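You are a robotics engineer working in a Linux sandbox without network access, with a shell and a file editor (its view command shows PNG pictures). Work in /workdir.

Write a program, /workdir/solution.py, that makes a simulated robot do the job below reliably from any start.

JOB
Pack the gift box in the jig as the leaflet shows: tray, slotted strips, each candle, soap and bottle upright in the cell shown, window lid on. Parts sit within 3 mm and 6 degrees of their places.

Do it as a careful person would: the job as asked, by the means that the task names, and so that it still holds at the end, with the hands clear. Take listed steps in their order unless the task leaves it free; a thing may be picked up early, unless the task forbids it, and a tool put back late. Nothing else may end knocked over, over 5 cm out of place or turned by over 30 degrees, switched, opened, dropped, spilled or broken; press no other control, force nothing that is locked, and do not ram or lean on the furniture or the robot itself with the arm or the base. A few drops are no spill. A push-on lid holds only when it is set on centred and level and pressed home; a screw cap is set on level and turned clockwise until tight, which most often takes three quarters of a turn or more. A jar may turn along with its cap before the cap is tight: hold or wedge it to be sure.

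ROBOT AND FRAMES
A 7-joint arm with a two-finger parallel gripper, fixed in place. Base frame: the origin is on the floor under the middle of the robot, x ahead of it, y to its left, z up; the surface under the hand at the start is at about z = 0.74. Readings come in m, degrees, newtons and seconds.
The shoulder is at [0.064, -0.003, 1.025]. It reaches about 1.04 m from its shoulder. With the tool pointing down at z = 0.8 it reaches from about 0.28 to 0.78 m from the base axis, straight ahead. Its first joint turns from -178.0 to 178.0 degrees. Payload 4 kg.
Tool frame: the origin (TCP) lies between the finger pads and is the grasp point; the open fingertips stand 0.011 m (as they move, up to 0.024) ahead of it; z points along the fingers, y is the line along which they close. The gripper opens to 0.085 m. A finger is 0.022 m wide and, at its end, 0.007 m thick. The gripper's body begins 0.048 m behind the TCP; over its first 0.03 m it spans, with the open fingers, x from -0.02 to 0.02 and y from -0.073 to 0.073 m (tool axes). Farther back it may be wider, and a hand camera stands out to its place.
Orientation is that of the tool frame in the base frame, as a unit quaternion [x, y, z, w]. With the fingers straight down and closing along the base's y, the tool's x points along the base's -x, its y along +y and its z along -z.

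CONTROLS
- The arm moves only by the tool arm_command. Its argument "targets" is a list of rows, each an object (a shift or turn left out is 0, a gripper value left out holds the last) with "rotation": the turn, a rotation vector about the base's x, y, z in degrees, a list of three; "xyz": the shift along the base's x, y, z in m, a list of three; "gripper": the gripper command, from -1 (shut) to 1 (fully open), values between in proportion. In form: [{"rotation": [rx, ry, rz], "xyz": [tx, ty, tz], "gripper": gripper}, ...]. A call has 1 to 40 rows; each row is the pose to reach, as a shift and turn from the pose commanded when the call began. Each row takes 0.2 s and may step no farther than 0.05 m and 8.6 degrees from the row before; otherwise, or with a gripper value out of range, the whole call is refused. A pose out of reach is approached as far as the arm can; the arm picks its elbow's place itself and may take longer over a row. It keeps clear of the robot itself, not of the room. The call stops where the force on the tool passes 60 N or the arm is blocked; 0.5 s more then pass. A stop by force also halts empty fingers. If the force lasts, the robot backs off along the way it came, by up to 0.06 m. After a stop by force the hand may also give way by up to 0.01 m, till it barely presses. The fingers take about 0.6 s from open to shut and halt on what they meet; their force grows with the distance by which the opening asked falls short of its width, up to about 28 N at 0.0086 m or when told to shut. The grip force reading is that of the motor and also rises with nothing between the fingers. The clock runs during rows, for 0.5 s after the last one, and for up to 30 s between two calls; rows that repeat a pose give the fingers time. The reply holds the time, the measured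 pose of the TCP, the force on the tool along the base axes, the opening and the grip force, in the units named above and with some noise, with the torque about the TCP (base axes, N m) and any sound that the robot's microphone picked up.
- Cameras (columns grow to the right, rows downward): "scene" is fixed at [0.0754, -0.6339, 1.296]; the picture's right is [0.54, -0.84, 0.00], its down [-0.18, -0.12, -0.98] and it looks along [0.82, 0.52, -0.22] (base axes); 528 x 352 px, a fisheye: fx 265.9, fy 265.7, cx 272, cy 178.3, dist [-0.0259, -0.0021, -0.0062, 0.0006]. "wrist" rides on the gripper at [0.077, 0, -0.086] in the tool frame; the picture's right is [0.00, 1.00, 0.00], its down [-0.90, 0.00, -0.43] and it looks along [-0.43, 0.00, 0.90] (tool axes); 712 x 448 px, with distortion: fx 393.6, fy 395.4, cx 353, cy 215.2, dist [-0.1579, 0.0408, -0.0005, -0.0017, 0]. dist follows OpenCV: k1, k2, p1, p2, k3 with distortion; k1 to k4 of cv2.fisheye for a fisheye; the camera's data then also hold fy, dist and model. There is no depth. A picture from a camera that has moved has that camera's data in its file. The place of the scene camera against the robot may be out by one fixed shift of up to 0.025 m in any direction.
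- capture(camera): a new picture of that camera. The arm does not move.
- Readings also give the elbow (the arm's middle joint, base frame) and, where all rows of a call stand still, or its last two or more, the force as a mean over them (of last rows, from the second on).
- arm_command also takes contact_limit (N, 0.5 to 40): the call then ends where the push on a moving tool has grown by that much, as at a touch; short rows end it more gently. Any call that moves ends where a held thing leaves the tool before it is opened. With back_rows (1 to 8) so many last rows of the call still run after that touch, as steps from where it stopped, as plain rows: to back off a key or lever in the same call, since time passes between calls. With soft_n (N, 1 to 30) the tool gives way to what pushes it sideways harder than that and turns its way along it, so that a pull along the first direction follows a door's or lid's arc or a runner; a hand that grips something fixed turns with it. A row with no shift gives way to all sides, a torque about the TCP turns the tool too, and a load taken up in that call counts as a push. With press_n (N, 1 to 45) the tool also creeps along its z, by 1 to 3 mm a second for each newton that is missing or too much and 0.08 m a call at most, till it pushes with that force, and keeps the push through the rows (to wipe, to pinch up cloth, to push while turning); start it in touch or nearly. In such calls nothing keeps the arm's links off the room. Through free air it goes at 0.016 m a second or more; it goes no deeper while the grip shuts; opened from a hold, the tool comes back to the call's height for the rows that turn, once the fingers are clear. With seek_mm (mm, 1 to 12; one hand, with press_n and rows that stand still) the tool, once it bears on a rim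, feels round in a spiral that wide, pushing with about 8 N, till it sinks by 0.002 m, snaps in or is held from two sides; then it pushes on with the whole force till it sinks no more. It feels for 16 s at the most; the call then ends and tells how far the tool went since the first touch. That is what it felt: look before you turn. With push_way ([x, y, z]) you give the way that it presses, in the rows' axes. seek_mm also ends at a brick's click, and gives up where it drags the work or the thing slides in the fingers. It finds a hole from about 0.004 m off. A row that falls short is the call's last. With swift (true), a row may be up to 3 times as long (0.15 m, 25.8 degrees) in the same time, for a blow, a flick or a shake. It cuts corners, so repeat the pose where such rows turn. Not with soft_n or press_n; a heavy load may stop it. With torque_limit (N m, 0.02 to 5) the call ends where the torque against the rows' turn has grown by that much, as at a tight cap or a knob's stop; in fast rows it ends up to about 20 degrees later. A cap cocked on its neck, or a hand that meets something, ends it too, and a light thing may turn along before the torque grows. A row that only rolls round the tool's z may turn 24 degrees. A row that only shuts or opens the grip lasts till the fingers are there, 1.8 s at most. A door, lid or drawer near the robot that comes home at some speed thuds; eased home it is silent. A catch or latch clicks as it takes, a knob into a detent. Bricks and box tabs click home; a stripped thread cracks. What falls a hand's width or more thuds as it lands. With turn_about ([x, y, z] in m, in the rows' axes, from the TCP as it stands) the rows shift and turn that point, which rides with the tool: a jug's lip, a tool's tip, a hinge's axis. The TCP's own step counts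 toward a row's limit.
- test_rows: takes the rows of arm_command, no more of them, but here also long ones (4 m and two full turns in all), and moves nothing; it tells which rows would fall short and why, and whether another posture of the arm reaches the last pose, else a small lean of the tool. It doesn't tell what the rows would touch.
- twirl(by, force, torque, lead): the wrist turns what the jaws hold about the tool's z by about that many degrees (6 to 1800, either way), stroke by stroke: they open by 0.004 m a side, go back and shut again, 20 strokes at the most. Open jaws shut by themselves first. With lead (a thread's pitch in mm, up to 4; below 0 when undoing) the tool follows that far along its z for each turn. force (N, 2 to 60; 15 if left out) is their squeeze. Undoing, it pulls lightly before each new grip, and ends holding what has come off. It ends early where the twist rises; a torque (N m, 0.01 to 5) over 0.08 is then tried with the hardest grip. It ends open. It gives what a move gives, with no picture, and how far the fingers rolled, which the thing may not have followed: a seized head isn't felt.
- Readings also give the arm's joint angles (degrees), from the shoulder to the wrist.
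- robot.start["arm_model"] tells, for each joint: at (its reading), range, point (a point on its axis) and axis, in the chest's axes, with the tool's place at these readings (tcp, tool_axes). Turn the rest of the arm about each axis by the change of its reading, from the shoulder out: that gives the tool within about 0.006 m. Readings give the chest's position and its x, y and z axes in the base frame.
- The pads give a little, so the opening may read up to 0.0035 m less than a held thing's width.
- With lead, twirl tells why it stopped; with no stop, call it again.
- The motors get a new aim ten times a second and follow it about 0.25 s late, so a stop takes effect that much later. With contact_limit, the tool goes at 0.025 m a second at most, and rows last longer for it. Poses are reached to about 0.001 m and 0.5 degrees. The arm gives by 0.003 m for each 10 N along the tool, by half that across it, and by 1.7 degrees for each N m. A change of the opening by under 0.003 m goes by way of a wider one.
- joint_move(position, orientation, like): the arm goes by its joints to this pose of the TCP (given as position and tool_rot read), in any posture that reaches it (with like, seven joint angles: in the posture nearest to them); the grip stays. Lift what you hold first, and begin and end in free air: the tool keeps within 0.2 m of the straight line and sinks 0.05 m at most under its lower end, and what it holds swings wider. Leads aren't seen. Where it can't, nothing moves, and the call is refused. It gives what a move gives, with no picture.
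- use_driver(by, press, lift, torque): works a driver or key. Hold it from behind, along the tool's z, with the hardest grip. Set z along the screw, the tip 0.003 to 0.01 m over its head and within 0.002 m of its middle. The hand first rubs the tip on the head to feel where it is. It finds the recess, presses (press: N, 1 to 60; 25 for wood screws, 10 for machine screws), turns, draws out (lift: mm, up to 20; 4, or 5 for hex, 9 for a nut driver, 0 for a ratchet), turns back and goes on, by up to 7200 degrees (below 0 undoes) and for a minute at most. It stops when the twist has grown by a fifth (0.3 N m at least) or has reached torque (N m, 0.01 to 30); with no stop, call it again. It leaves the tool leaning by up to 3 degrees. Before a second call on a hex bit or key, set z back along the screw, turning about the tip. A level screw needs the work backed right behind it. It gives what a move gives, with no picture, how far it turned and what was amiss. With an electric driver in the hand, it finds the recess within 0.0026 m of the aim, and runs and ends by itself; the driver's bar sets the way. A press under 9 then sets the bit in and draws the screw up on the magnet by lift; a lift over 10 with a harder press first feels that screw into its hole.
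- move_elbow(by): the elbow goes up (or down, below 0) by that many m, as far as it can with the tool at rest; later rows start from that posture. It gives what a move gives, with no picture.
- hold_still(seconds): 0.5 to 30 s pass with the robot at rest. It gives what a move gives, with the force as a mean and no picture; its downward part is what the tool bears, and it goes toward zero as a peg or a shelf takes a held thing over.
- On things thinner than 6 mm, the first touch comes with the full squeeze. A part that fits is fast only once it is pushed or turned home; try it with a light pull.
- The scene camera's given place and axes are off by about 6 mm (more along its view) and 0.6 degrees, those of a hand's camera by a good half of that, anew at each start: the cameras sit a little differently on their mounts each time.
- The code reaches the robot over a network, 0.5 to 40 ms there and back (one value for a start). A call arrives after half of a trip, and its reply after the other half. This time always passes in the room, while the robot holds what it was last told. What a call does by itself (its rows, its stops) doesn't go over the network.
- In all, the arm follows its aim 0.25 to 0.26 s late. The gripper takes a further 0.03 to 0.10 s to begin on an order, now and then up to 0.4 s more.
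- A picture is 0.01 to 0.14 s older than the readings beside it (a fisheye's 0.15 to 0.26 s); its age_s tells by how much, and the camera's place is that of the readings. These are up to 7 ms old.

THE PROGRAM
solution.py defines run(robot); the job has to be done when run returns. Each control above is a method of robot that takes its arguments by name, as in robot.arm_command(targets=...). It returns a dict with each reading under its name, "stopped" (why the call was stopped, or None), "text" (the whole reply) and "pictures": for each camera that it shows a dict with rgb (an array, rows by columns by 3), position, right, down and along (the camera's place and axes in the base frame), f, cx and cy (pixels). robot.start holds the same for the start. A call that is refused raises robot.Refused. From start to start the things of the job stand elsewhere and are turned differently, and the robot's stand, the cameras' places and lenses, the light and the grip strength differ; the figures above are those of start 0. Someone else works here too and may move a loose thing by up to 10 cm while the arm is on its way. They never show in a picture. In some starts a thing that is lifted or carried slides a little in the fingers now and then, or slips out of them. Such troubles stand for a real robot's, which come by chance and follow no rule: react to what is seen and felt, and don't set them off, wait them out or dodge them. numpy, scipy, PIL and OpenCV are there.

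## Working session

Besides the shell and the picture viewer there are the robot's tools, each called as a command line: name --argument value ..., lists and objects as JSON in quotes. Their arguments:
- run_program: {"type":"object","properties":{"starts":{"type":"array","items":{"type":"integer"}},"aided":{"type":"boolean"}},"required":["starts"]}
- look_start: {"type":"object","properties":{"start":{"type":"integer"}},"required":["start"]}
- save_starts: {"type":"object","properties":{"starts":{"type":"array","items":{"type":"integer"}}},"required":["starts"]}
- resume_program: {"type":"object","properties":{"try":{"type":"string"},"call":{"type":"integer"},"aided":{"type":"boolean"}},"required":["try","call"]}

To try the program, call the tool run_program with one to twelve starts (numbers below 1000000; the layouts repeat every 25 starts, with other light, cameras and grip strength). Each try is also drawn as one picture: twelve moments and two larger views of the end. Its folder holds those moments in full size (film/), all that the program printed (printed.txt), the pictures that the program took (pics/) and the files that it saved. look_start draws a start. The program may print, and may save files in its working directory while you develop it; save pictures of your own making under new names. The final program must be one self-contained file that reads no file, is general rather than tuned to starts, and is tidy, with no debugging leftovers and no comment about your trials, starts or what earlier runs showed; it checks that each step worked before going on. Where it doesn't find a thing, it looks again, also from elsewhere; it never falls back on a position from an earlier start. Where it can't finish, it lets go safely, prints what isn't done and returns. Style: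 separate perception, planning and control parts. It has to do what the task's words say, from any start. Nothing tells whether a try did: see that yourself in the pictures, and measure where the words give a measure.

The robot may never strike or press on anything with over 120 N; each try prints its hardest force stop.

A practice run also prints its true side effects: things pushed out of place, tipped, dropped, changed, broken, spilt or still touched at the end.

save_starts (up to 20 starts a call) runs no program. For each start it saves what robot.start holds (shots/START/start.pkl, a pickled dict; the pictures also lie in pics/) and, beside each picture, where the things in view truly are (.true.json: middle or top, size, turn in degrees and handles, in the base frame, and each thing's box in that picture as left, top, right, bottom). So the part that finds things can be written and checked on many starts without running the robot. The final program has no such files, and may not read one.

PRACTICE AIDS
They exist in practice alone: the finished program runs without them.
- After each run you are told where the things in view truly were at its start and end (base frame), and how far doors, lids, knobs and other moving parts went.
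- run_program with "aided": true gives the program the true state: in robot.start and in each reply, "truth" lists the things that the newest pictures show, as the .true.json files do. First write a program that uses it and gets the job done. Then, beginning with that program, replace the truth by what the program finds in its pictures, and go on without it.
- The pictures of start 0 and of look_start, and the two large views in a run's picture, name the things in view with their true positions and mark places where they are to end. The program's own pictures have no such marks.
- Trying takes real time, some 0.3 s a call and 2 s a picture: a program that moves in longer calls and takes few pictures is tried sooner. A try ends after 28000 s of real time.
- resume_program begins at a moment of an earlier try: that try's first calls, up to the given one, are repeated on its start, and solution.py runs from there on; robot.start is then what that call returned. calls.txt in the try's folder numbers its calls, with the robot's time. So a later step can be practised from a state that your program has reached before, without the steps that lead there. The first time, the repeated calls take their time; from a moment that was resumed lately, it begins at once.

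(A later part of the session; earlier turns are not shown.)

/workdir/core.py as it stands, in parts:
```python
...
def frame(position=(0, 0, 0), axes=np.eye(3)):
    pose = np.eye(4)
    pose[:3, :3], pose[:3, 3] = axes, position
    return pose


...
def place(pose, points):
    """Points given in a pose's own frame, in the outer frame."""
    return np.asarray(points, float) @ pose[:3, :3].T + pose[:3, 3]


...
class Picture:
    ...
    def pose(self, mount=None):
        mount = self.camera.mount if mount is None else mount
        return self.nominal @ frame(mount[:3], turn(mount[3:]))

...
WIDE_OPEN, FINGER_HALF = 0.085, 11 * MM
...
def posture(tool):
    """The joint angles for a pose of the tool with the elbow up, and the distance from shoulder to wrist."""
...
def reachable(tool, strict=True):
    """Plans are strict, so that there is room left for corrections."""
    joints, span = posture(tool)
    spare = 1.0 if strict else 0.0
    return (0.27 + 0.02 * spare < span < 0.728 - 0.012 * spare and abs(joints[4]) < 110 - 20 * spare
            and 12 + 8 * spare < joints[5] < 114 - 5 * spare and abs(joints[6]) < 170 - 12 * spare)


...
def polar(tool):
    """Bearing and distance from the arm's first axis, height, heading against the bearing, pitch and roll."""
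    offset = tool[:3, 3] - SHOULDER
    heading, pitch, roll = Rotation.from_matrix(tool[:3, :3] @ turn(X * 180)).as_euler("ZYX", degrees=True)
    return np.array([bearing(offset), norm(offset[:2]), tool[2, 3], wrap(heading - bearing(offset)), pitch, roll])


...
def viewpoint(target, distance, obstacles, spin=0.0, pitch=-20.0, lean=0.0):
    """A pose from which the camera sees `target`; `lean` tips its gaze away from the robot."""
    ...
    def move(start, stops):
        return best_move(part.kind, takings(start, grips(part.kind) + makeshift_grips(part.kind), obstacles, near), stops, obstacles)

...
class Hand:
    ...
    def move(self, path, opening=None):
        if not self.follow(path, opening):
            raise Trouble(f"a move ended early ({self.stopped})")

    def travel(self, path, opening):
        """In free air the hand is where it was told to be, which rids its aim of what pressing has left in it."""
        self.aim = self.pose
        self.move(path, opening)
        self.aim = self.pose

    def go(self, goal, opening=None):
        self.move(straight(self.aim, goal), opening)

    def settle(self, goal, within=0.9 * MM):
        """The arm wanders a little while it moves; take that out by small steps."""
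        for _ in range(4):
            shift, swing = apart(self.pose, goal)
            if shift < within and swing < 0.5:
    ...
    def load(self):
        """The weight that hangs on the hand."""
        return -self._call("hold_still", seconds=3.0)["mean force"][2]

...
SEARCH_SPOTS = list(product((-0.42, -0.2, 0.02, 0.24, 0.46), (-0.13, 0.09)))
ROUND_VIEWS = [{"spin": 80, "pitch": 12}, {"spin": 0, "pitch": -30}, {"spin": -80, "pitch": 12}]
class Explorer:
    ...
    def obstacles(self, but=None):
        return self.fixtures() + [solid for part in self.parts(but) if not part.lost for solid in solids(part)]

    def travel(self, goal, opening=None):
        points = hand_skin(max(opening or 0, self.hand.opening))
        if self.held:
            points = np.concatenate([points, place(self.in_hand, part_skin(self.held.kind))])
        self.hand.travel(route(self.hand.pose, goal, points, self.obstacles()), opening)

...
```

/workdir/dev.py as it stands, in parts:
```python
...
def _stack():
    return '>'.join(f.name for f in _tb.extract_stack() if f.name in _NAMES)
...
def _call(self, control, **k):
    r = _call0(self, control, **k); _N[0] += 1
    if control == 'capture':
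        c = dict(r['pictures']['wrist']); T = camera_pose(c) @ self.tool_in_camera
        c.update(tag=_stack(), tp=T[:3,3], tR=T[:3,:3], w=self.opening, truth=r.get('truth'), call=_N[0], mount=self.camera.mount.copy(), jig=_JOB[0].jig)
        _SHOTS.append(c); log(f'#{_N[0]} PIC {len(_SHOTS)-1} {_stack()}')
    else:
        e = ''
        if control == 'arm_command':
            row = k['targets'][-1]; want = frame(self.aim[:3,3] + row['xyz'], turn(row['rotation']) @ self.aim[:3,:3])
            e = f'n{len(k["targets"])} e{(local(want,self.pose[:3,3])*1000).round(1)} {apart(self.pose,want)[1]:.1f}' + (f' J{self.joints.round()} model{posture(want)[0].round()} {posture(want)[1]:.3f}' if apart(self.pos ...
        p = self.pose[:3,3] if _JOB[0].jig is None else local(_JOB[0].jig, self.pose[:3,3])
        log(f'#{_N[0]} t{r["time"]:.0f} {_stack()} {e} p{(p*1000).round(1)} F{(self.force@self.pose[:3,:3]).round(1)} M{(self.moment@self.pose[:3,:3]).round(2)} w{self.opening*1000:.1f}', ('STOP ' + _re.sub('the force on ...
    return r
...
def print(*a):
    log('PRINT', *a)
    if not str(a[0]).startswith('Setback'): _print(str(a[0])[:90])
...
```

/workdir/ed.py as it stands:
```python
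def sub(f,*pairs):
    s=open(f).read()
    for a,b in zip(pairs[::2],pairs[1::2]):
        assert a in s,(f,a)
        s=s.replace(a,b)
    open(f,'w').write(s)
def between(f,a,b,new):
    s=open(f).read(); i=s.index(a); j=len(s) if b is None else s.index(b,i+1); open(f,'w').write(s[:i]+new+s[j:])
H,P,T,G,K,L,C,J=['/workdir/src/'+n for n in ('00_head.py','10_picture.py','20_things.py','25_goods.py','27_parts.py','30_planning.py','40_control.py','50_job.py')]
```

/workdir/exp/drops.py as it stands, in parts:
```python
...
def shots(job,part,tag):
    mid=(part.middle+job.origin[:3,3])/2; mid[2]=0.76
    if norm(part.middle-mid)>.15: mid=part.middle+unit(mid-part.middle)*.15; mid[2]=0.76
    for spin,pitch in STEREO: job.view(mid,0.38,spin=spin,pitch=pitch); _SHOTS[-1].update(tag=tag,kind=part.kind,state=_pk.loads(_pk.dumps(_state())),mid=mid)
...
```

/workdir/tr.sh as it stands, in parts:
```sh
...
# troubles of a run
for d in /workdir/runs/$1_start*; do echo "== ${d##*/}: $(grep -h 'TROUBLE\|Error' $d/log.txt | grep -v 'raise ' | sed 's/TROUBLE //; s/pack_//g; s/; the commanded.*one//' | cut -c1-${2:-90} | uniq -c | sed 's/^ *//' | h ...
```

run_program --starts '[117,118,119,120,121,122,123,124]' --aided true

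```text
start 117: the program ran to its end; ended at 643 s after 394 calls; force stops 0; side effects: none; picture: runs/050_start117/film.png
truly, at the start (base frame, m): kraft tray middle [0.605, 0.34, 0.766], turned -45.0 degrees; long strip middle [0.037, 0.679, 0.762], turned -44.0 degrees; long strip middle [0.06, 0.702, 0.762], turned -44.0 degrees; short strip middle [-0.032, 0.608, 0.762], turned -44.0 degrees; short strip middle [-0.009, 0.631, 0.762], turned -44.0 degrees; short strip middle [0.014, 0.655, 0.762], turned -44.0 degrees; green candle middle [0.212, 0.395, 0.766], turned 174.0 degrees; oil bottle middle [0.537, 0.015, 0.77], turned -51.0 degrees; pink soap middle [0.544, 0.124, 0.773], turned -70.0 degrees; green candle middle [0.457, 0.238, 0.772], turned 103.0 degrees; oil bottle middle [0.301, 0.213, 0.773], turned -26.0 degrees; pink soap middle [0.741, 0.237, 0.767], turned -27.0 degrees; green candle middle [0.384, 0.132, 0.769], turned 15.0 degrees; oil bottle middle [0.255, 0.31, 0.77], turned -113.0 degrees; pink soap middle [0.634, 0.086, 0.767], turned -122.0 degrees; green candle middle [0.416, 0.33, 0.772], turned 110.0 degrees
truly, at the end (base frame, m): kraft tray middle [0.313, 0.507, 0.774], turned -45.0 degrees; long strip middle [0.294, 0.489, 0.776], turned -45.0 degrees; long strip middle [0.331, 0.526, 0.776], turned -45.0 degrees; short strip middle [0.35, 0.47, 0.776], turned -135.0 degrees; short strip middle [0.313, 0.507, 0.776], turned -135.0 degrees; short strip middle [0.275, 0.545, 0.776], turned -135.0 degrees; green candle middle [0.331, 0.563, 0.784], turned 158.0 degrees; oil bottle middle [0.369, 0.525, 0.788], turned 9.0 degrees; pink soap middle [0.295, 0.6, 0.785], turned -13.0 degrees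; green candle middle [0.33, 0.488, 0.784], turned 134.0 degrees; oil bottle middle [0.301, 0.213, 0.773], turned -26.0 degrees; pink soap middle [0.293, 0.526, 0.785], turned 18.0 degrees; green candle middle [0.384, 0.132, 0.769], turned 15.0 degrees; oil bottle middle [0.256, 0.563, 0.788], turned -91.0 degrees; pink soap middle [0.674, 0.121, 0.759], turned -49.0 degrees; green candle middle [0.416, 0.33, 0.772], turned 110.0 degrees
Stopped. Not done: filling row 2, column 4; filling row 3, column 1; filling row 3, column

start 118: the program ran to its end; ended at 614 s after 380 calls; force stops 0; side effects: none; picture: runs/050_start118/film.png
truly, at the start (base frame, m): kraft tray middle [0.668, -0.187, 0.766], turned -90.0 degrees; long strip middle [0.501, 0.464, 0.762], turned -88.0 degrees; long strip middle [0.534, 0.466, 0.762], turned -88.0 degrees; short strip middle [0.402, 0.461, 0.762], turned -88.0 degrees; short strip middle [0.435, 0.462, 0.762], turned -88.0 degrees; short strip middle [0.468, 0.463, 0.762], turned -88.0 degrees; green candle middle [0.408, 0.245, 0.766], turned -179.0 degrees; oil bottle middle [0.468, -0.293, 0.776], turned 47.0 degrees; pink soap middle [0.55, -0.214, 0.773], turned -6.0 degrees; green candle middle [0.393, -0.083, 0.772], turned -80.0 degrees; oil bottle middle [0.48, -0.032, 0.773], turned 92.0 degrees; pink soap middle [0.735, 0.078, 0.767], turned -154.0 degrees; green candle middle [0.385, -0.216, 0.772], turned -22.0 degrees; oil bottle middle [0.5, -0.393, 0.77], turned -43.0 degrees; pink soap middle [0.586, -0.034, 0.77], turned -178.0 degrees; green candle middle [0.455, -0.218, 0.772], turned -119.0 degrees
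truly, at the end (base frame, m): kraft tray middle [0.58, 0.139, 0.774], turned -90.0 degrees; long strip middle [0.554, 0.14, 0.776], turned -90.0 degrees; long strip middle [0.607, 0.14, 0.776], turned -90.0 degrees; short strip middle [0.58, 0.087, 0.776], turned -179.0 degrees; short strip middle [0.58, 0.14, 0.776], turned 180.0 degrees; short strip middle [0.58, 0.193, 0.776], turned 180.0 degrees; green candle middle [0.408, 0.245, 0.766], turned -179.0 degrees; oil bottle middle [0.468, -0.293, 0.776], turned 47.0 degrees; pink soap middle [0.634, 0.219, 0.785], turned 37.0 degrees; green candle middle [0.633, 0.165, 0.784], turned -42.0 degrees; oil bottle middle [0.633, 0.112, 0.788], turned 107.0 degrees; pink soap middle [0.735, 0.078, 0.767], turned -154.0 degrees; green candle middle [0.537, -0.095, 0.772], turned -4.0 degrees; oil bottle middle [0.5, -0.393, 0.77], turned -43.0 degrees; pink soap middle [0.586, -0.034, 0.77], turned -178.0 degrees; green candle middle [0.45, -0.22, 0.772], turned -119.0 degrees
Stopped. Not done: filling row 2, column 1; filling row 2, column 2; filling row 2, column

start 119: the program ran to its end; ended at 1074 s after 649 calls; force stops 0; side effects: none; picture: runs/050_start119/film.png
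truly, at the start (base frame, m): kraft tray middle [0.76, 0.37, 0.766], turned -132.0 degrees; long strip middle [0.11, 0.676, 0.762], turned -47.0 degrees; long strip middle [0.134, 0.698, 0.762], turned -47.0 degrees; short strip middle [0.038, 0.608, 0.762], turned -47.0 degrees; short strip middle [0.062, 0.63, 0.762], turned -47.0 degrees; short strip middle [0.086, 0.653, 0.762], turned -47.0 degrees; green candle middle [0.435, 0.175, 0.772], turned -69.0 degrees; oil bottle middle [0.527, 0.234, 0.776], turned -128.0 degrees; pink soap middle [0.687, 0.049, 0.767], turned 68.0 degrees; green candle middle [0.363, 0.253, 0.766], turned 55.0 degrees; oil bottle middle [0.646, 0.44, 0.776], turned 126.0 degrees; pink soap middle [0.327, 0.326, 0.767], turned 36.0 degrees; green candle middle [0.488, 0.12, 0.772], turned -78.0 degrees; oil bottle middle [0.588, 0.099, 0.776], turned -111.0 degrees; pink soap middle [0.25, 0.384, 0.767], turned -91.0 degrees; green candle middle [0.741, 0.129, 0.766], turned -91.0 degrees
truly, at the end (base frame, m): kraft tray middle [0.385, 0.509, 0.774], turned 135.0 degrees; long strip middle [0.366, 0.49, 0.776], turned -45.0 degrees; long strip middle [0.403, 0.528, 0.776], turned -45.0 degrees; short strip middle [0.422, 0.472, 0.776], turned -135.0 degrees; short strip middle [0.385, 0.509, 0.776], turned -135.0 degrees; short strip middle [0.347, 0.546, 0.776], turned -135.0 degrees; green candle middle [0.403, 0.491, 0.784], turned -39.0 degrees; oil bottle middle [0.328, 0.489, 0.788], turned -39.0 degrees; pink soap middle [0.366, 0.452, 0.785], turned 57.0 degrees; green candle middle [0.291, 0.528, 0.784], turned 86.0 degrees; oil bottle middle [0.441, 0.452, 0.788], turned 141.0 degrees; pink soap middle [0.478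, 0.489, 0.785], turned 34.0 degrees; green candle middle [0.404, 0.565, 0.784], turned -33.0 degrees; oil bottle middle [0.328, 0.564, 0.788], turned -50.0 degrees; pink soap middle [0.365, 0.601, 0.785], turned -63.0 degrees; green candle middle [0.404, 0.414, 0.784], turned -91.0 degrees
The gift box is packed.

start 120: the program ran to its end; ended at 615 s after 367 calls; force stops 0; side effects: none; picture: runs/050_start120/film.png
truly, at the start (base frame, m): kraft tray middle [0.733, -0.26, 0.766], turned -92.0 degrees; long strip middle [0.505, 0.483, 0.762], turned -91.0 degrees; long strip middle [0.538, 0.483, 0.762], turned -91.0 degrees; short strip middle [0.406, 0.485, 0.762], turned -91.0 degrees; short strip middle [0.439, 0.485, 0.762], turned -91.0 degrees; short strip middle [0.472, 0.484, 0.762], turned -91.0 degrees; green candle middle [0.711, -0.055, 0.772], turned -92.0 degrees; oil bottle middle [0.45, -0.39, 0.77], turned -170.0 degrees; pink soap middle [0.421, -0.319, 0.773], turned 91.0 degrees; green candle middle [0.416, -0.083, 0.772], turned 21.0 degrees; oil bottle middle [0.419, -0.233, 0.776], turned 31.0 degrees; pink soap middle [0.579, -0.312, 0.773], turned -33.0 degrees; green candle middle [0.583, -0.383, 0.766], turned 164.0 degrees; oil bottle middle [0.517, -0.073, 0.776], turned -23.0 degrees; pink soap middle [0.42, 0.177, 0.767], turned -39.0 degrees; green candle middle [0.628, -0.095, 0.772], turned -37.0 degrees
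truly, at the end (base frame, m): kraft tray middle [0.58, 0.139, 0.774], turned -90.0 degrees; long strip middle [0.554, 0.139, 0.776], turned -90.0 degrees; long strip middle [0.607, 0.139, 0.776], turned -90.0 degrees; short strip middle [0.58, 0.086, 0.776], turned -180.0 degrees; short strip middle [0.58, 0.14, 0.776], turned -180.0 degrees; short strip middle [0.581, 0.192, 0.776], turned -180.0 degrees; green candle middle [0.711, -0.055, 0.772], turned -92.0 degrees; oil bottle middle [0.633, 0.111, 0.788], turned -107.0 degrees; pink soap middle [0.421, -0.319, 0.773], turned 91.0 degrees; green candle middle [0.416, -0.083, 0.772], turned 21.0 degrees; oil bottle middle [0.58, 0.219, 0.788], turned 74.0 degrees; pink soap middle [0.579, -0.312, 0.773], turned -33.0 degrees; green candle middle [0.632, 0.165, 0.784], turned -145.0 degrees; oil bottle middle [0.515, -0.083, 0.776], turned -21.0 degrees; pink soap middle [0.633, 0.058, 0.785], turned -54.0 degrees; green candle middle [0.628, -0.095, 0.772], turned -37.0 degrees
Stopped. Not done: filling row 2, column 1; filling row 2, column 2; filling row 2, column

start 121: the program ran to its end; ended at 920 s after 578 calls; force stops 0; side effects: none; picture: runs/050_start121/film.png
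truly, at the start (base frame, m): kraft tray middle [0.731, 0.276, 0.766], turned -29.0 degrees; long strip middle [0.078, 0.6, 0.762], turned -45.0 degrees; long strip middle [0.101, 0.624, 0.762], turned -45.0 degrees; short strip middle [0.008, 0.53, 0.762], turned -45.0 degrees; short strip middle [0.032, 0.554, 0.762], turned -45.0 degrees; short strip middle [0.055, 0.577, 0.762], turned -45.0 degrees; green candle middle [0.523, 0.161, 0.772], turned -72.0 degrees; oil bottle middle [0.253, 0.211, 0.77], turned 114.0 degrees; pink soap middle [0.525, -0.046, 0.773], turned 140.0 degrees; green candle middle [0.666, -0.009, 0.766], turned 104.0 degrees; oil bottle middle [0.32, 0.141, 0.77], turned -160.0 degrees; pink soap middle [0.582, 0.113, 0.773], turned -14.0 degrees; green candle middle [0.564, 0.012, 0.772], turned 154.0 degrees; oil bottle middle [0.583, -0.101, 0.77], turned 88.0 degrees; pink soap middle [0.124, 0.385, 0.767], turned -115.0 degrees; green candle middle [0.431, 0.075, 0.772], turned -45.0 degrees
truly, at the end (base frame, m): kraft tray middle [0.348, 0.402, 0.774], turned -45.0 degrees; long strip middle [0.328, 0.384, 0.776], turned -45.0 degrees; long strip middle [0.366, 0.421, 0.776], turned -45.0 degrees; short strip middle [0.385, 0.365, 0.776], turned -135.0 degrees; short strip middle [0.347, 0.403, 0.776], turned -135.0 degrees; short strip middle [0.31, 0.44, 0.776], turned -135.0 degrees; green candle middle [0.254, 0.421, 0.784], turned -29.0 degrees; oil bottle middle [0.291, 0.459, 0.788], turned 128.0 degrees; pink soap middle [0.328, 0.421, 0.785], turned -175.0 degrees; green candle middle [0.365, 0.308, 0.784], turned -144.0 degrees; oil bottle middle [0.404, 0.346, 0.788], turned -145.0 degrees; pink soap middle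 [0.441, 0.383, 0.785], turned 16.0 degrees; green candle middle [0.366, 0.384, 0.784], turned 175.0 degrees; oil bottle middle [0.404, 0.422, 0.788], turned 147.0 degrees; pink soap middle [0.329, 0.497, 0.785], turned -130.0 degrees; green candle middle [0.365, 0.459, 0.784], turned 1.0 degrees
The gift box is packed.

start 122: the program ran to its end; ended at 777 s after 492 calls; force stops 0; side effects: none; picture: runs/050_start122/film.png
truly, at the start (base frame, m): kraft tray middle [0.735, -0.095, 0.766], turned -90.0 degrees; long strip middle [0.516, 0.591, 0.762], turned -85.0 degrees; long strip middle [0.549, 0.594, 0.762], turned -85.0 degrees; short strip middle [0.418, 0.581, 0.762], turned -85.0 degrees; short strip middle [0.451, 0.585, 0.762], turned -85.0 degrees; short strip middle [0.483, 0.588, 0.762], turned -85.0 degrees; green candle middle [0.509, 0.066, 0.772], turned 75.0 degrees; oil bottle middle [0.506, -0.167, 0.776], turned 97.0 degrees; pink soap middle [0.597, 0.094, 0.773], turned -55.0 degrees; green candle middle [0.4, 0.026, 0.772], turned 75.0 degrees; oil bottle middle [0.587, -0.227, 0.77], turned -68.0 degrees; pink soap middle [0.594, -0.153, 0.773], turned -149.0 degrees; green candle middle [0.414, 0.23, 0.766], turned -36.0 degrees; oil bottle middle [0.376, -0.205, 0.77], turned -115.0 degrees; pink soap middle [0.377, 0.165, 0.767], turned -99.0 degrees; green candle middle [0.382, 0.39, 0.766], turned 178.0 degrees
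truly, at the end (base frame, m): kraft tray middle [0.58, 0.287, 0.774], turned -90.0 degrees; long strip middle [0.554, 0.287, 0.776], turned -90.0 degrees; long strip middle [0.607, 0.287, 0.776], turned -90.0 degrees; short strip middle [0.581, 0.234, 0.776], turned 180.0 degrees; short strip middle [0.581, 0.287, 0.776], turned 0.0 degrees; short strip middle [0.581, 0.34, 0.776], turned 180.0 degrees; green candle middle [0.526, 0.207, 0.784], turned 135.0 degrees; oil bottle middle [0.633, 0.26, 0.788], turned 142.0 degrees; pink soap middle [0.526, 0.26, 0.785], turned -9.0 degrees; green candle middle [0.58, 0.261, 0.784], turned 59.0 degrees; oil bottle middle [0.58, 0.366, 0.788], turned -9.0 degrees; pink soap middle [0.632, 0.207, 0.785], turned -118.0 degrees; green candle middle [0.633, 0.315, 0.784], turned 8.0 degrees; oil bottle middle [0.579, 0.207, 0.788], turned -54.0 degrees; pink soap middle [0.632, 0.366, 0.785], turned -99.0 degrees; green candle middle [0.527, 0.366, 0.784], turned 162.0 degrees
The gift box is packed.

start 123: the program ran to its end; ended at 1096 s after 664 calls; force stops 0; side effects: none; picture: runs/050_start123/film.png
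truly, at the start (base frame, m): kraft tray middle [0.656, -0.096, 0.766], turned -171.0 degrees; long strip middle [0.474, 0.572, 0.762], turned -92.0 degrees; long strip middle [0.507, 0.571, 0.762], turned -92.0 degrees; short strip middle [0.375, 0.576, 0.762], turned -92.0 degrees; short strip middle [0.408, 0.574, 0.762], turned -92.0 degrees; short strip middle [0.441, 0.573, 0.762], turned -92.0 degrees; green candle middle [0.307, -0.025, 0.766], turned -92.0 degrees; oil bottle middle [0.362, 0.164, 0.77], turned -83.0 degrees; pink soap middle [0.495, -0.096, 0.773], turned -89.0 degrees; green candle middle [0.485, 0.011, 0.772], turned 29.0 degrees; oil bottle middle [0.397, -0.104, 0.776], turned 123.0 degrees; pink soap middle [0.523, -0.277, 0.767], turned -15.0 degrees; green candle middle [0.368, -0.194, 0.772], turned 50.0 degrees; oil bottle middle [0.407, -0.29, 0.77], turned -112.0 degrees; pink soap middle [0.372, 0.1, 0.767], turned -132.0 degrees; green candle middle [0.333, -0.26, 0.766], turned 144.0 degrees
truly, at the end (base frame, m): kraft tray middle [0.53, 0.239, 0.774], turned -90.0 degrees; long strip middle [0.503, 0.24, 0.776], turned -90.0 degrees; long strip middle [0.556, 0.24, 0.776], turned -90.0 degrees; short strip middle [0.53, 0.186, 0.776], turned 180.0 degrees; short strip middle [0.53, 0.239, 0.776], turned 180.0 degrees; short strip middle [0.53, 0.292, 0.776], turned 180.0 degrees; green candle middle [0.475, 0.159, 0.784], turned -76.0 degrees; oil bottle middle [0.476, 0.266, 0.788], turned -150.0 degrees; pink soap middle [0.476, 0.213, 0.785], turned -47.0 degrees; green candle middle [0.528, 0.213, 0.784], turned 104.0 degrees; oil bottle middle [0.582, 0.213, 0.788], turned 168.0 degrees; pink soap middle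 [0.529, 0.266, 0.785], turned 30.0 degrees; green candle middle [0.582, 0.266, 0.784], turned 154.0 degrees; oil bottle middle [0.529, 0.16, 0.788], turned -57.0 degrees; pink soap middle [0.583, 0.319, 0.785], turned -116.0 degrees; green candle middle [0.476, 0.319, 0.784], turned -140.0 degrees
The gift box is packed.

start 124: the program ran to its end; ended at 815 s after 522 calls; force stops 0; side effects: none; picture: runs/050_start124/film.png
truly, at the start (base frame, m): kraft tray middle [0.675, 0.34, 0.766], turned -45.0 degrees; long strip middle [0.107, 0.695, 0.762], turned -48.0 degrees; long strip middle [0.131, 0.717, 0.762], turned -48.0 degrees; short strip middle [0.033, 0.629, 0.762], turned -48.0 degrees; short strip middle [0.058, 0.651, 0.762], turned -48.0 degrees; short strip middle [0.082, 0.673, 0.762], turned -48.0 degrees; green candle middle [0.432, 0.144, 0.766], turned -70.0 degrees; oil bottle middle [0.474, 0.243, 0.776], turned 174.0 degrees; pink soap middle [0.299, 0.345, 0.767], turned 38.0 degrees; green candle middle [0.59, 0.041, 0.77], turned 86.0 degrees; oil bottle middle [0.419, 0.281, 0.776], turned -43.0 degrees; pink soap middle [0.571, 0.264, 0.773], turned -180.0 degrees; green candle middle [0.516, 0.132, 0.772], turned -45.0 degrees; oil bottle middle [0.61, 0.126, 0.776], turned -45.0 degrees; pink soap middle [0.196, 0.46, 0.767], turned 100.0 degrees; green candle middle [0.672, 0.062, 0.766], turned 132.0 degrees
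truly, at the end (base frame, m): kraft tray middle [0.382, 0.507, 0.774], turned -45.0 degrees; long strip middle [0.364, 0.489, 0.776], turned -45.0 degrees; long strip middle [0.401, 0.526, 0.776], turned -45.0 degrees; short strip middle [0.42, 0.47, 0.776], turned -135.0 degrees; short strip middle [0.382, 0.508, 0.776], turned -135.0 degrees; short strip middle [0.345, 0.545, 0.776], turned -135.0 degrees; green candle middle [0.289, 0.526, 0.784], turned -26.0 degrees; oil bottle middle [0.326, 0.489, 0.788], turned -156.0 degrees; pink soap middle [0.363, 0.601, 0.785], turned 48.0 degrees; green candle middle [0.4, 0.413, 0.784], turned 133.0 degrees; oil bottle middle [0.327, 0.564, 0.788], turned -13.0 degrees; pink soap middle [0.364, 0.451, 0.785], turned -135.0 degrees; green candle middle [0.4, 0.489, 0.784], turned -45.0 degrees; oil bottle middle [0.44, 0.451, 0.788], turned -1.0 degrees; pink soap middle [0.362, 0.526, 0.785], turned 69.0 degrees; green candle middle [0.402, 0.564, 0.784], turned 176.0 degrees
The gift box is packed.
```

```bash
cd /workdir; for d in runs/050_start*; do echo "== ${d##*/}"; grep -h 'DROP\|TROUBLE\|Error' $d/log.txt | sed 's/TROUBLE //; s/pack_//g; s/; the commanded.*one//' | cut -c1-130 | uniq -c | head -16; done
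```

```text
== 050_start117
      1 DROP soap 4 21
      1 a move ended early (the held thing left the tool (injected)) | good>carry>bring>travel>travel
      1 a move ended early (stopped in row 13: the held thing left the tool) | good>carry>bring>travel>travel
      1 DROP bottle 10 12
      1 a move ended early (the held thing left the tool (injected)) | good>carry>bring>travel>travel
      1 DROP bottle 3 10
      1 a move ended early (the held thing left the tool (injected)) | good>carry>bring>travel>travel
     10 a move ended early (None) | recover>measure_tray>measure_jig>travel>travel
== 050_start118
      1 the fingers met something on their way to the tray | tray>fetch>take
      1 DROP candle 10 18
      1 a move ended early (the held thing left the tool (injected)) | good>carry>bring>travel>travel
      1 DROP candle 2 17
      1 a move ended early (the held thing left the tool (injected)) | good>carry>bring>travel>travel
      1 DROP candle 12 15
      1 a move ended early (the held thing left the tool (injected)) | good>carry>bring>travel>travel
      1 the bottle does not stand in its cell | good>centre_good
     10 a move ended early (None) | recover>seek>travel>travel
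== 050_start119
      1 the tray does not go in | tray>lower_onto
      1 DROP soap 11 12
      1 a move ended early (the held thing left the tool (injected)) | good>carry>bring>travel>travel
      1 DROP bottle 15 21
      1 a move ended early (the held thing left the tool (injected)) | good>carry>bring>travel>travel
      1 DROP soap 5 17
      1 a move ended early (the held thing left the tool (injected)) | good>carry>bring>travel>travel
      1 the bottle met something on its way down | good>set_down
      1 DROP lid 7 13
      1 a move ended early (the held thing left the tool (injected)) | lid>carry>bring>travel>travel
== 050_start120
      1 DROP soap 9 12
      1 a move ended early (the held thing left the tool (injected)) | good>carry>bring>travel>travel
      1 DROP bottle 7 17
      1 a move ended early (the held thing left the tool (injected)) | good>carry>bring>travel>travel
      1 DROP bottle 4 13
      1 a move ended early (the held thing left the tool (injected)) | good>carry>bring>travel>travel
      1 a move ended early (stopped in row 8: the held thing left the tool) | good>carry>bring>travel>travel
      1 the bottle does not stand in its cell | good>centre_good
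      8 a move ended early (None) | recover>seek>travel>travel
== 050_start121
      1 the tray does not go in | tray>lower_onto
      1 DROP candle 14 19
      1 a move ended early (the held thing left the tool (injected)) | good>carry>bring>travel>travel
      1 DROP bottle 11 12
      1 a move ended early (the held thing left the tool (injected)) | good>carry>bring>travel>travel
      1 DROP candle 14 16
      1 a move ended early (the held thing left the tool (injected)) | good>carry>bring>travel>travel
      1 DROP lid 9 14
      1 a move ended early (the held thing left the tool (injected)) | lid>carry>bring>travel>travel
== 050_start122
      1 DROP bottle 2 21
      1 a move ended early (the held thing left the tool (injected)) | good>carry>bring>travel>travel
      1 the fingers met something on their way to the soap | good>fetch>take
      1 DROP lid 6 14
      1 a move ended early (the held thing left the tool (injected)) | lid>carry>bring>travel>travel
== 050_start123
      1 the strip's first end did not find its place on the wall | strip>slot_in>meet_wall
      1 DROP soap 11 17
      1 a move ended early (the held thing left the tool (injected)) | good>carry>bring>travel>travel
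      1 DROP soap 7 13
      1 a move ended early (the held thing left the tool (injected)) | good>carry>bring>travel>travel
      1 a move ended early (stopped in row 8: the held thing left the tool) | good>carry>bring>travel>travel
      1 DROP bottle 6 10
      1 a move ended early (the held thing left the tool (injected)) | good>carry>bring>travel>travel
      1 DROP lid 8 15
      1 a move ended early (the held thing left the tool (injected)) | lid>carry>bring>travel>travel
== 050_start124
      1 DROP soap 5 12
      1 a move ended early (the held thing left the tool (injected)) | good>carry>bring>travel>travel
      1 DROP soap 10 18
      1 a move ended early (the held thing left the tool (injected)) | good>carry>bring>travel>travel
      1 DROP soap 4 11
      1 a move ended early (the held thing left the tool (injected)) | good>carry>bring>travel>travel
      1 DROP lid 4 14
      1 a move ended early (the held thing left the tool (injected)) | lid>carry>bring>travel>travel
```

```bash
cd /workdir && for s in 117 118 120; do echo == $s; grep -n -m1 -B4 -A8 'ended early (None)' runs/050_start$s/log.txt | cut -c1-260; done
```

```text
== 117
499-#373 t614 recover>seek>travel>travel n13 e[-1. -0.8 -0.6] 0.2 p[201.9 -109.5 203. ] F[1. -0.8 0.6] M[0.01 -0.01 0.03] w85.4 
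500-#374 PIC 82 recover>seek
501-    find_part bottle [180.9 -115.8 -10.3] yaw 48.72 lean [-0.04 -15.62] moved [1.9 -48.2 -45.4] [-10.3 -11.7 12.2] 0.55/218 0.72/285 0.44/175 0.44/175 0.48/189 0.56/223
502-#375 t619 recover>measure_tray>measure_jig>travel>travel n9 e[166.5 169.2 31.9] 33.1 J[175. -54. 92. 95. 47. 82. -119.] model[82. 39. 0. 76. 22. 68. -103.] 0.583 p[171.8 -91.4 198.7] F[-0.3 -0.3 -0.8] M[-0.02 0. 0. ] w85.4 
503:TROUBLE a move ended early (None) | recover>measure_tray>measure_jig>travel>travel
504-PRINT Setback while filling row 2, column 4: a move ended early (None).
505-#376 t621 recover>back_off>relax n7 e[206.4 106.4 -55.4] 33.1 J[150. -68. 90. 69. 35. 104. -98.] model[41. 25. 0. 93. -8. 64. -69.] 0.511 p[402.9 -144.3 226.2] F[0.2 0.3 0. ] M[-0.01 0.01 0.02] w85.4 
506-#377 t624 recover>measure_tray>measure_jig>travel>travel n14 e[225.4 201.5 46.5] 44.1 J[175. -62. 92. 76. 49. 97. -107.] model[82. 36. 0. 82. 23. 63. -97.] 0.560 p[249.4 -53.5 205.2] F[-0.5 -0.2 0.5] M[-0.03 0.01 -0. ] w85.4 
507-TROUBLE a move ended early (None) | recover>measure_tray>measure_jig>travel>travel
508-PRINT Setback while filling row 2, column 4: a move ended early (None).
509-#378 t628 recover>back_off>relax n9 e[170.2 46.5 -51.7] 26.4 J[175. -64. 130. 32. 19. 117. -78.] model[31. 36. 0. 74. -9. 81. -63.] 0.589 p[432.3 -60.5 223.1] F[-0.8 -0.7 0.6] M[0. -0.03 0.01] w85.4 
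510-#379 t631 recover>measure_tray>measure_jig>travel>travel n25 e[311.9 188. 72.5] 40.1 J[176. -58. 97. 74. 57. 93. -113.] model[82. 38. 0. 78. 22. 66. -101.] 0.574 p[309.9 -10.8 210.3] F[-0.7 -0.4 0.8] M[-0.01 0.04 0. ] w85.4 
511-TROUBLE a move ended early (None) | recover>measure_tray>measure_jig>travel>travel
== 118
466-    refit_in_cell bottle None 0.31/11 0.35/7
467-TROUBLE the bottle does not stand in its cell | pack_good>centre_good
468-PRINT Setback while filling row 2, column 1: the bottle does not stand in its cell.
469-#352 t572 recover>seek>travel>travel n6 e[-48.6 -5.6 89.5] 14.3 J[175. -63. 92. 65. 67. 104. 28.] model[36. 44. 0. 40. 11. 100. 68.] 0.691 p[-92.7 -6.5 220.7] F[0.3 -0.5 -1.1] M[-0.02 0.04 0.02] w85.4 
470:TROUBLE a move ended early (None) | recover>seek>travel>travel
471-PRINT Setback while filling row 2, column 1: a move ended early (None).
472-#353 t573 recover>back_off>relax n4 e[-58.4 11. 82.7] 14.2 J[160. -69. 91. 79. 68. 91. 18.] model[27. 39. 0. 64. 5. 79. 63.] 0.627 p[-27.6 5.7 143.3] F[-0.4 0.1 -0.3] M[0.01 0.03 -0. ] w85.4 
473-#354 t575 recover>seek>travel>travel n7 e[-54.1 -0.1 92.5] 14.8 J[175. -63. 93. 63. 66. 104. 30.] model[36. 44. 0. 40. 11. 100. 68.] 0.691 p[-88.1 0.2 218.9] F[-0.6 -0.4 0.3] M[0.01 0. 0.01] w85.4 
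474-TROUBLE a move ended early (None) | recover>seek>travel>travel
475-PRINT Setback while filling row 2, column 1: a move ended early (None).
476-#355 t576 recover>back_off>relax n4 e[-64.3 13.2 85. ] 14.9 J[160. -69. 92. 76. 66. 92. 21.] model[26. 40. 0. 61. 4. 81. 64.] 0.634 p[-17.2 12.8 139.2] F[0.5 -0.8 0.6] M[-0.02 0.02 -0. ] w85.4 
477-#356 t578 recover>seek>travel>travel n7 e[-57.2 2.6 99.1] 15.6 J[175. -63. 93. 62. 66. 104. 31.] model[36. 44. 0. 40. 11. 100. 68.] 0.691 p[-84.4 3.8 213.1] F[0.5 -0.3 0.3] M[0.02 -0.02 -0.01] w85.4 
478-TROUBLE a move ended early (None) | recover>seek>travel>travel
== 120
459-    refit_in_cell bottle None 0.28/10 0.45/9
460-TROUBLE the bottle does not stand in its cell | pack_good>centre_good
461-PRINT Setback while filling row 2, column 1: the bottle does not stand in its cell.
462-#347 t585 recover>seek>travel>travel n6 e[-50. -3.8 88. ] 14.0 J[176. -63. 91. 64. 68. 105. 29.] model[36. 44. 0. 41. 11. 100. 68.] 0.690 p[-92. -4.2 222.5] F[-0.2 -0.1 -0.7] M[-0.04 -0.04 0. ] w84.8 
463:TROUBLE a move ended early (None) | recover>seek>travel>travel
464-PRINT Setback while filling row 2, column 1: a move ended early (None).
465-#348 t586 recover>back_off>relax n4 e[-61.4 9.6 80.5] 14.0 J[160. -69. 90. 78. 68. 92. 19.] model[26. 39. 0. 63. 4. 80. 63.] 0.630 p[-24.1 6.1 147.5] F[-0.3 0.1 0.7] M[-0. -0.01 -0.03] w84.8 
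466-#349 t588 recover>seek>travel>travel n7 e[-52.7 -1.6 90.6] 15.0 J[175. -62. 93. 63. 66. 104. 30.] model[36. 44. 0. 41. 11. 100. 68.] 0.690 p[-89.4 -1.3 220.5] F[-0.1 0.7 0.3] M[0. 0.01 0.03] w84.8 
467-TROUBLE a move ended early (None) | recover>seek>travel>travel
468-PRINT Setback while filling row 2, column 1: a move ended early (None).
469-#350 t589 recover>back_off>relax n4 e[-61.6 16.5 86.2] 15.1 J[160. -69. 92. 75. 66. 92. 21.] model[26. 40. 0. 62. 4. 81. 63.] 0.634 p[-20.9 13.8 139.3] F[-0.9 -0.9 -0.8] M[0.04 0.06 -0.02] w84.8 
470-#351 t591 recover>seek>travel>travel n7 e[-57.2 4.3 96.5] 16.0 J[175. -62. 95. 62. 64. 103. 31.] model[36. 44. 0. 41. 11. 100. 68.] 0.690 p[-85.2 5.7 215.6] F[0.4 0.8 0.9] M[-0.02 -0.03 -0.01] w84.8 
471-TROUBLE a move ended early (None) | recover>seek>travel>travel
```

```bash
cd /workdir && cat > t36.py <<'EOF'
import pickle,glob,sys,numpy as np
from core import *
for d in sorted(glob.glob(f'runs/{sys.argv[1]}_start*')):
    S=pickle.load(open(d+'/shots.pkl','rb'))
    L=[(i,s['tag'].split('>')[-1][:6],round(posture(frame(s['tp'],s['tR']))[0][1])) for i,s in enumerate(S)]
    print(d[-3:],len(S),[f'{i}{t}:{l}' for i,t,l in L if l<8])
EOF
python3 t36.py 050; python3 t36.py 049; grep -h -o 'J\[[^]]*\] model\[[^]]*\]' runs/04[79]_start*/log.txt runs/050_start{119,121,122,123,124}/log.txt | head -20; grep -n "def test_rows\|def joint_move\|def move_elbow" mock2.py; cat kin.py | head -40
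```

```text
117 83 ['2locate:4', '10locate:-2', '13locate:0', '31seek:3', '39seek:-6', '60seek:-11', '63seek:7', '78seek:-16', '81seek:1']
118 79 ['2locate:0', '10locate:-6', '13locate:0', '43seek:-11', '51seek:-15', '54seek:5', '59seek:-9', '62seek:6']
119 156 ['10locate:3', '40seek:0', '55seek:-6', '61seek:1', '72seek:7', '134seek:7']
120 78 ['2locate:1', '10locate:-5', '13locate:0', '31seek:-8', '46seek:-14', '49seek:6', '60seek:-11', '63seek:6', '68seek:-14']
121 137 ['2locate:-5', '10locate:-11', '13locate:0', '43seek:-7', '60seek:-25', '74seek:-16', '77seek:7', '102check_:7', '106seek:4', '113seek:-7', '121check_:7', '124check_:7', '129seek:0']
122 119 ['10locate:1', '13locate:-7', '37seek:-27', '40seek:-3', '49seek:-14']
123 142 ['2locate:0', '10locate:-7', '13locate:-12', '32seek:-4', '40seek:-11', '43seek:-2', '69seek:-16', '72seek:6', '77seek:-22', '80seek:-4', '123seek:2']
124 122 ['12locate:4', '33seek:-6', '36seek:7', '41seek:5', '49seek:-1']
109 85 ['2locate:2', '10locate:-4', '13locate:2']
110 96 ['2locate:1', '12locate:-5', '15locate:6']
111 84 ['2locate:6', '10locate:-1', '13locate:-5']
112 80 []
113 89 ['10locate:3']
114 81 ['10locate:3', '13locate:3']
115 83 ['10locate:5', '13locate:2']
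116 75 ['2locate:-5', '10locate:-11', '13locate:0', '67check_:6', '70check_:6']
J[40. -5. 21. 107. 2. 58. -1.] model[18. -4. 0. 107. 0. 57. -0.]
J[26. 20. 31. 80. -14. 63. 10.] model[4. 19. 0. 80. 0. 61. -0.]
J[21. 46. 17. 70. -13. 66. 11.] model[13. 45. 0. 70. 0. 65. 2.]
J[39. 46. 11. 40. -23. 86. -62.] model[35. 46. 0. 39. -14. 85. -65.]
J[55. 25. -3. 102. 3. 34. -2.] model[57. 24. 0. 103. -0. 32. 1.]
J[19. 36. -10. 87. 7. 58. 29.] model[25. 36. 0. 86. 0. 58. 35.]
J[60. 60. -9. 36. 8. 84. -6.] model[64. 36. 0. 109. -0. 35. -4.]
J[79. 60. 18. 49. 26. 81. -107.] model[-10. 50. 0. 117. -83. 47. -18.]
J[30. 52. 13. 54. -10. 75. -59.] model[5. 56. 0. 62. 0. 62. -64.]
J[48. 48. -25. 58. 19. 77. 66.] model[86. 62. 0. 43. 0. 75. 59.]
J[44. 43. -22. 76. 16. 65. 22.] model[-1. 54. 0. 68. 0. 58. 1.]
J[35. 46. -52. 84. 37. 69. 28.] model[47. 24. 0. 135. -0. 22. 57.]
J[36. 36. -24. 89. 16. 59. -65.] model[1. 42. 0. 93. -0. 45. -16.]
J[38. 34. -26. 86. 16. 63. 67.] model[88. 51. 0. 68. -0. 61. 72.]
J[-21. 24. 5. 106. -3. 50. 21.] model[-33. 31. 0. 118. -0. 32. 18.]
J[18. 48. -31. 63. 16. 68. 47.] model[53. 60. 0. 48. -7. 64. 40.]
J[35. 48. 12. 62. -9. 72. -10.] model[-12. 36. 0. 105. 1. 38. -18.]
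J[50. 51. 43. 66. -33. 76. -41.] model[18. 28. 0. 127. 0. 25. -64.]
J[7. 34. -18. 89. 12. 59. 62.] model[29. 28. 0. 124. 0. 28. 77.]
J[21. 39. -18. 75. 12. 67. 41.] model[58. 63. 0. 42. -0. 75. -35.]
19:    def joint_move(s,position,orientation,like): s.T=frame(position,Rotation.from_quat(orientation).as_matrix()); return s.rep()
import numpy as np, pickle
from scipy.spatial.transform import Rotation as Rot
class Kin:
    def __init__(s, start):
        m=start['arm_model']; c=np.array(start['chest position'])
        s.at=np.radians(m['at']); s.lim=np.radians(m['range']); s.pt=np.array(m['point'])+c
        s.ax=np.array(m['axis']); s.ax/=np.linalg.norm(s.ax,axis=1)[:,None]
        s.tcp=np.array(m['tcp'])+c; s.R=np.array(m['tool_axes']).T
    def fk(s,q):
        R=np.eye(3); t=np.zeros(3); P=[];A=[]
        for k in range(7):
            p=R@s.pt[k]+t; a=R@s.ax[k]; P.append(p);A.append(a)
            Q=Rot.from_rotvec(a*(q[k]-s.at[k])).as_matrix()
            R=Q@R; t=Q@(t-p)+p
        return R@s.tcp+t, R@s.R, np.array(P), np.array(A)
    def ik(s,p,R,q0,n=100):
        q=q0.copy()
        for i in range(n):
            x,M,P,A=s.fk(q)
            e=np.r_[p-x,0.3*Rot.from_matrix(R@M.T).as_rotvec()]
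            if np.linalg.norm(e)<1e-4: break
            J=np.vstack([np.cross(A,x-P).T,0.3*A.T])
            dq=J.T@np.linalg.solve(J@J.T+1e-4*np.eye(6),e)
            dq*=min(1,0.3/np.abs(dq).max())
            q=np.clip(q+dq,s.lim[:,0],s.lim[:,1])
        return q,np.linalg.norm(e)
if __name__=='__main__':
    d=pickle.load(open('shots/0/start.pkl','rb')); K=Kin(d)
    np.set_printoptions(precision=4,suppress=True)
    print(K.fk(np.zeros(7)))
    for z in (0.78,0.82,0.9,1.0):
      for pitch in (-20,-10,0,10,20,30,45,60,90):
        ok=[]
        for r in np.arange(0.2,1.15,0.01):
            R=Rot.from_euler('y',180-pitch,degrees=True).as_matrix()
            q,e=K.ik(np.array([r,0,z]),R,np.radians([0,30,0,70,0,70,170]),60)
            if e<1e-3: ok.append(r)
        print(z,pitch,round(min(ok),2),round(max(ok),2))
```

```bash
cd /workdir && cat > e.py <<'EOF'
from ed import *
sub(L,'''    """Plans are strict, so that there is room left for corrections."""
''','''    """Plans are strict, so that there is room left for corrections. The upper arm keeps leaning forward,
    since the arm may wind itself up when that passes through the upright."""
''')
sub(L,'''span < 0.728 - 0.012 * spare and abs(joints[4])''','''span < 0.728 - 0.012 * spare and joints[1] > 10 * spare and abs(joints[4])''')
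sub(C,'''        self.move(path, opening)
        self.aim = self.pose

    def go''','''        self.move(path, opening)
        self.raise_elbow()

    def raise_elbow(self):
        """From move to move the elbow drifts sideways, until a joint would meet its stop."""
        if abs(self.joints[2]) > 15:
            self._call("move_elbow", by=0.3)
        self.aim = self.pose

    def go''')
sub('dev.py',"""        p = self.pose[:3,3] if""","""        if 'travel' in _stack(): e += f' j{self.joints[:3].round()}'
        if control == 'move_elbow': e += ' ' + r['text'][:100].replace('\\n', ' ')
        p = self.pose[:3,3] if""")
EOF
python3 e.py; cat > exp/elb.py <<'EOF'
def go(job):
    for x,y in SEARCH_SPOTS[::2]+[(0.1,-0.15)]*3:
        for d in (0.39,0.28):
            for way in ROUND_VIEWS[::1 if polar(job.hand.aim)[3] > 0 else -1]:
                try: job.travel(viewpoint(place(job.bench,(x,y,0.015)), d, job.obstacles(), **way), WIDE_OPEN)
                except OutOfReach as e: pass
EOF
python3 res.py 50 118 s04 exp/elb.py
```

```text
try 050_start118 call 29
```

resume_program --try "050_start118" --call 29

```text
start 118: the program ran to its end; ended at 200 s after 69 calls; force stops 0; side effects: none; picture: runs/051_start118/film.png
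truly, at the start (base frame, m): kraft tray middle [0.668, -0.187, 0.766], turned -90.0 degrees; long strip middle [0.501, 0.464, 0.762], turned -88.0 degrees; long strip middle [0.534, 0.466, 0.762], turned -88.0 degrees; short strip middle [0.402, 0.461, 0.762], turned -88.0 degrees; short strip middle [0.435, 0.462, 0.762], turned -88.0 degrees; short strip middle [0.468, 0.463, 0.762], turned -88.0 degrees; green candle middle [0.408, 0.245, 0.766], turned -179.0 degrees; oil bottle middle [0.468, -0.293, 0.776], turned 47.0 degrees; pink soap middle [0.55, -0.214, 0.773], turned -6.0 degrees; green candle middle [0.393, -0.083, 0.772], turned -80.0 degrees; oil bottle middle [0.48, -0.032, 0.773], turned 92.0 degrees; pink soap middle [0.735, 0.078, 0.767], turned -154.0 degrees; green candle middle [0.385, -0.216, 0.772], turned -22.0 degrees; oil bottle middle [0.5, -0.393, 0.77], turned -43.0 degrees; pink soap middle [0.586, -0.034, 0.77], turned -178.0 degrees; green candle middle [0.455, -0.218, 0.772], turned -119.0 degrees
truly, at the end (base frame, m): kraft tray middle [0.668, -0.187, 0.766], turned -90.0 degrees; long strip middle [0.534, 0.466, 0.762], turned -88.0 degrees; green candle middle [0.408, 0.245, 0.766], turned -179.0 degrees; oil bottle middle [0.468, -0.293, 0.776], turned 47.0 degrees; pink soap middle [0.55, -0.214, 0.773], turned -6.0 degrees; green candle middle [0.393, -0.083, 0.772], turned -80.0 degrees; oil bottle middle [0.48, -0.032, 0.773], turned 92.0 degrees; pink soap middle [0.735, 0.078, 0.767], turned -154.0 degrees; green candle middle [0.385, -0.216, 0.772], turned -22.0 degrees; oil bottle middle [0.5, -0.393, 0.77], turned -43.0 degrees; pink soap middle [0.586, -0.034, 0.77], turned -178.0 degrees; green candle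 middle [0.455, -0.218, 0.772], turned -119.0 degrees; oil bottle middle [0.469, -0.108, 0.776], turned -69.0 degrees; pink soap middle [0.389, -0.285, 0.773], turned 33.0 degrees; window lid middle [0.715, 0.531, 0.785], turned -178.0 degrees; packing jig middle [0.578, 0.138, 0.753], turned -90.0 degrees
```

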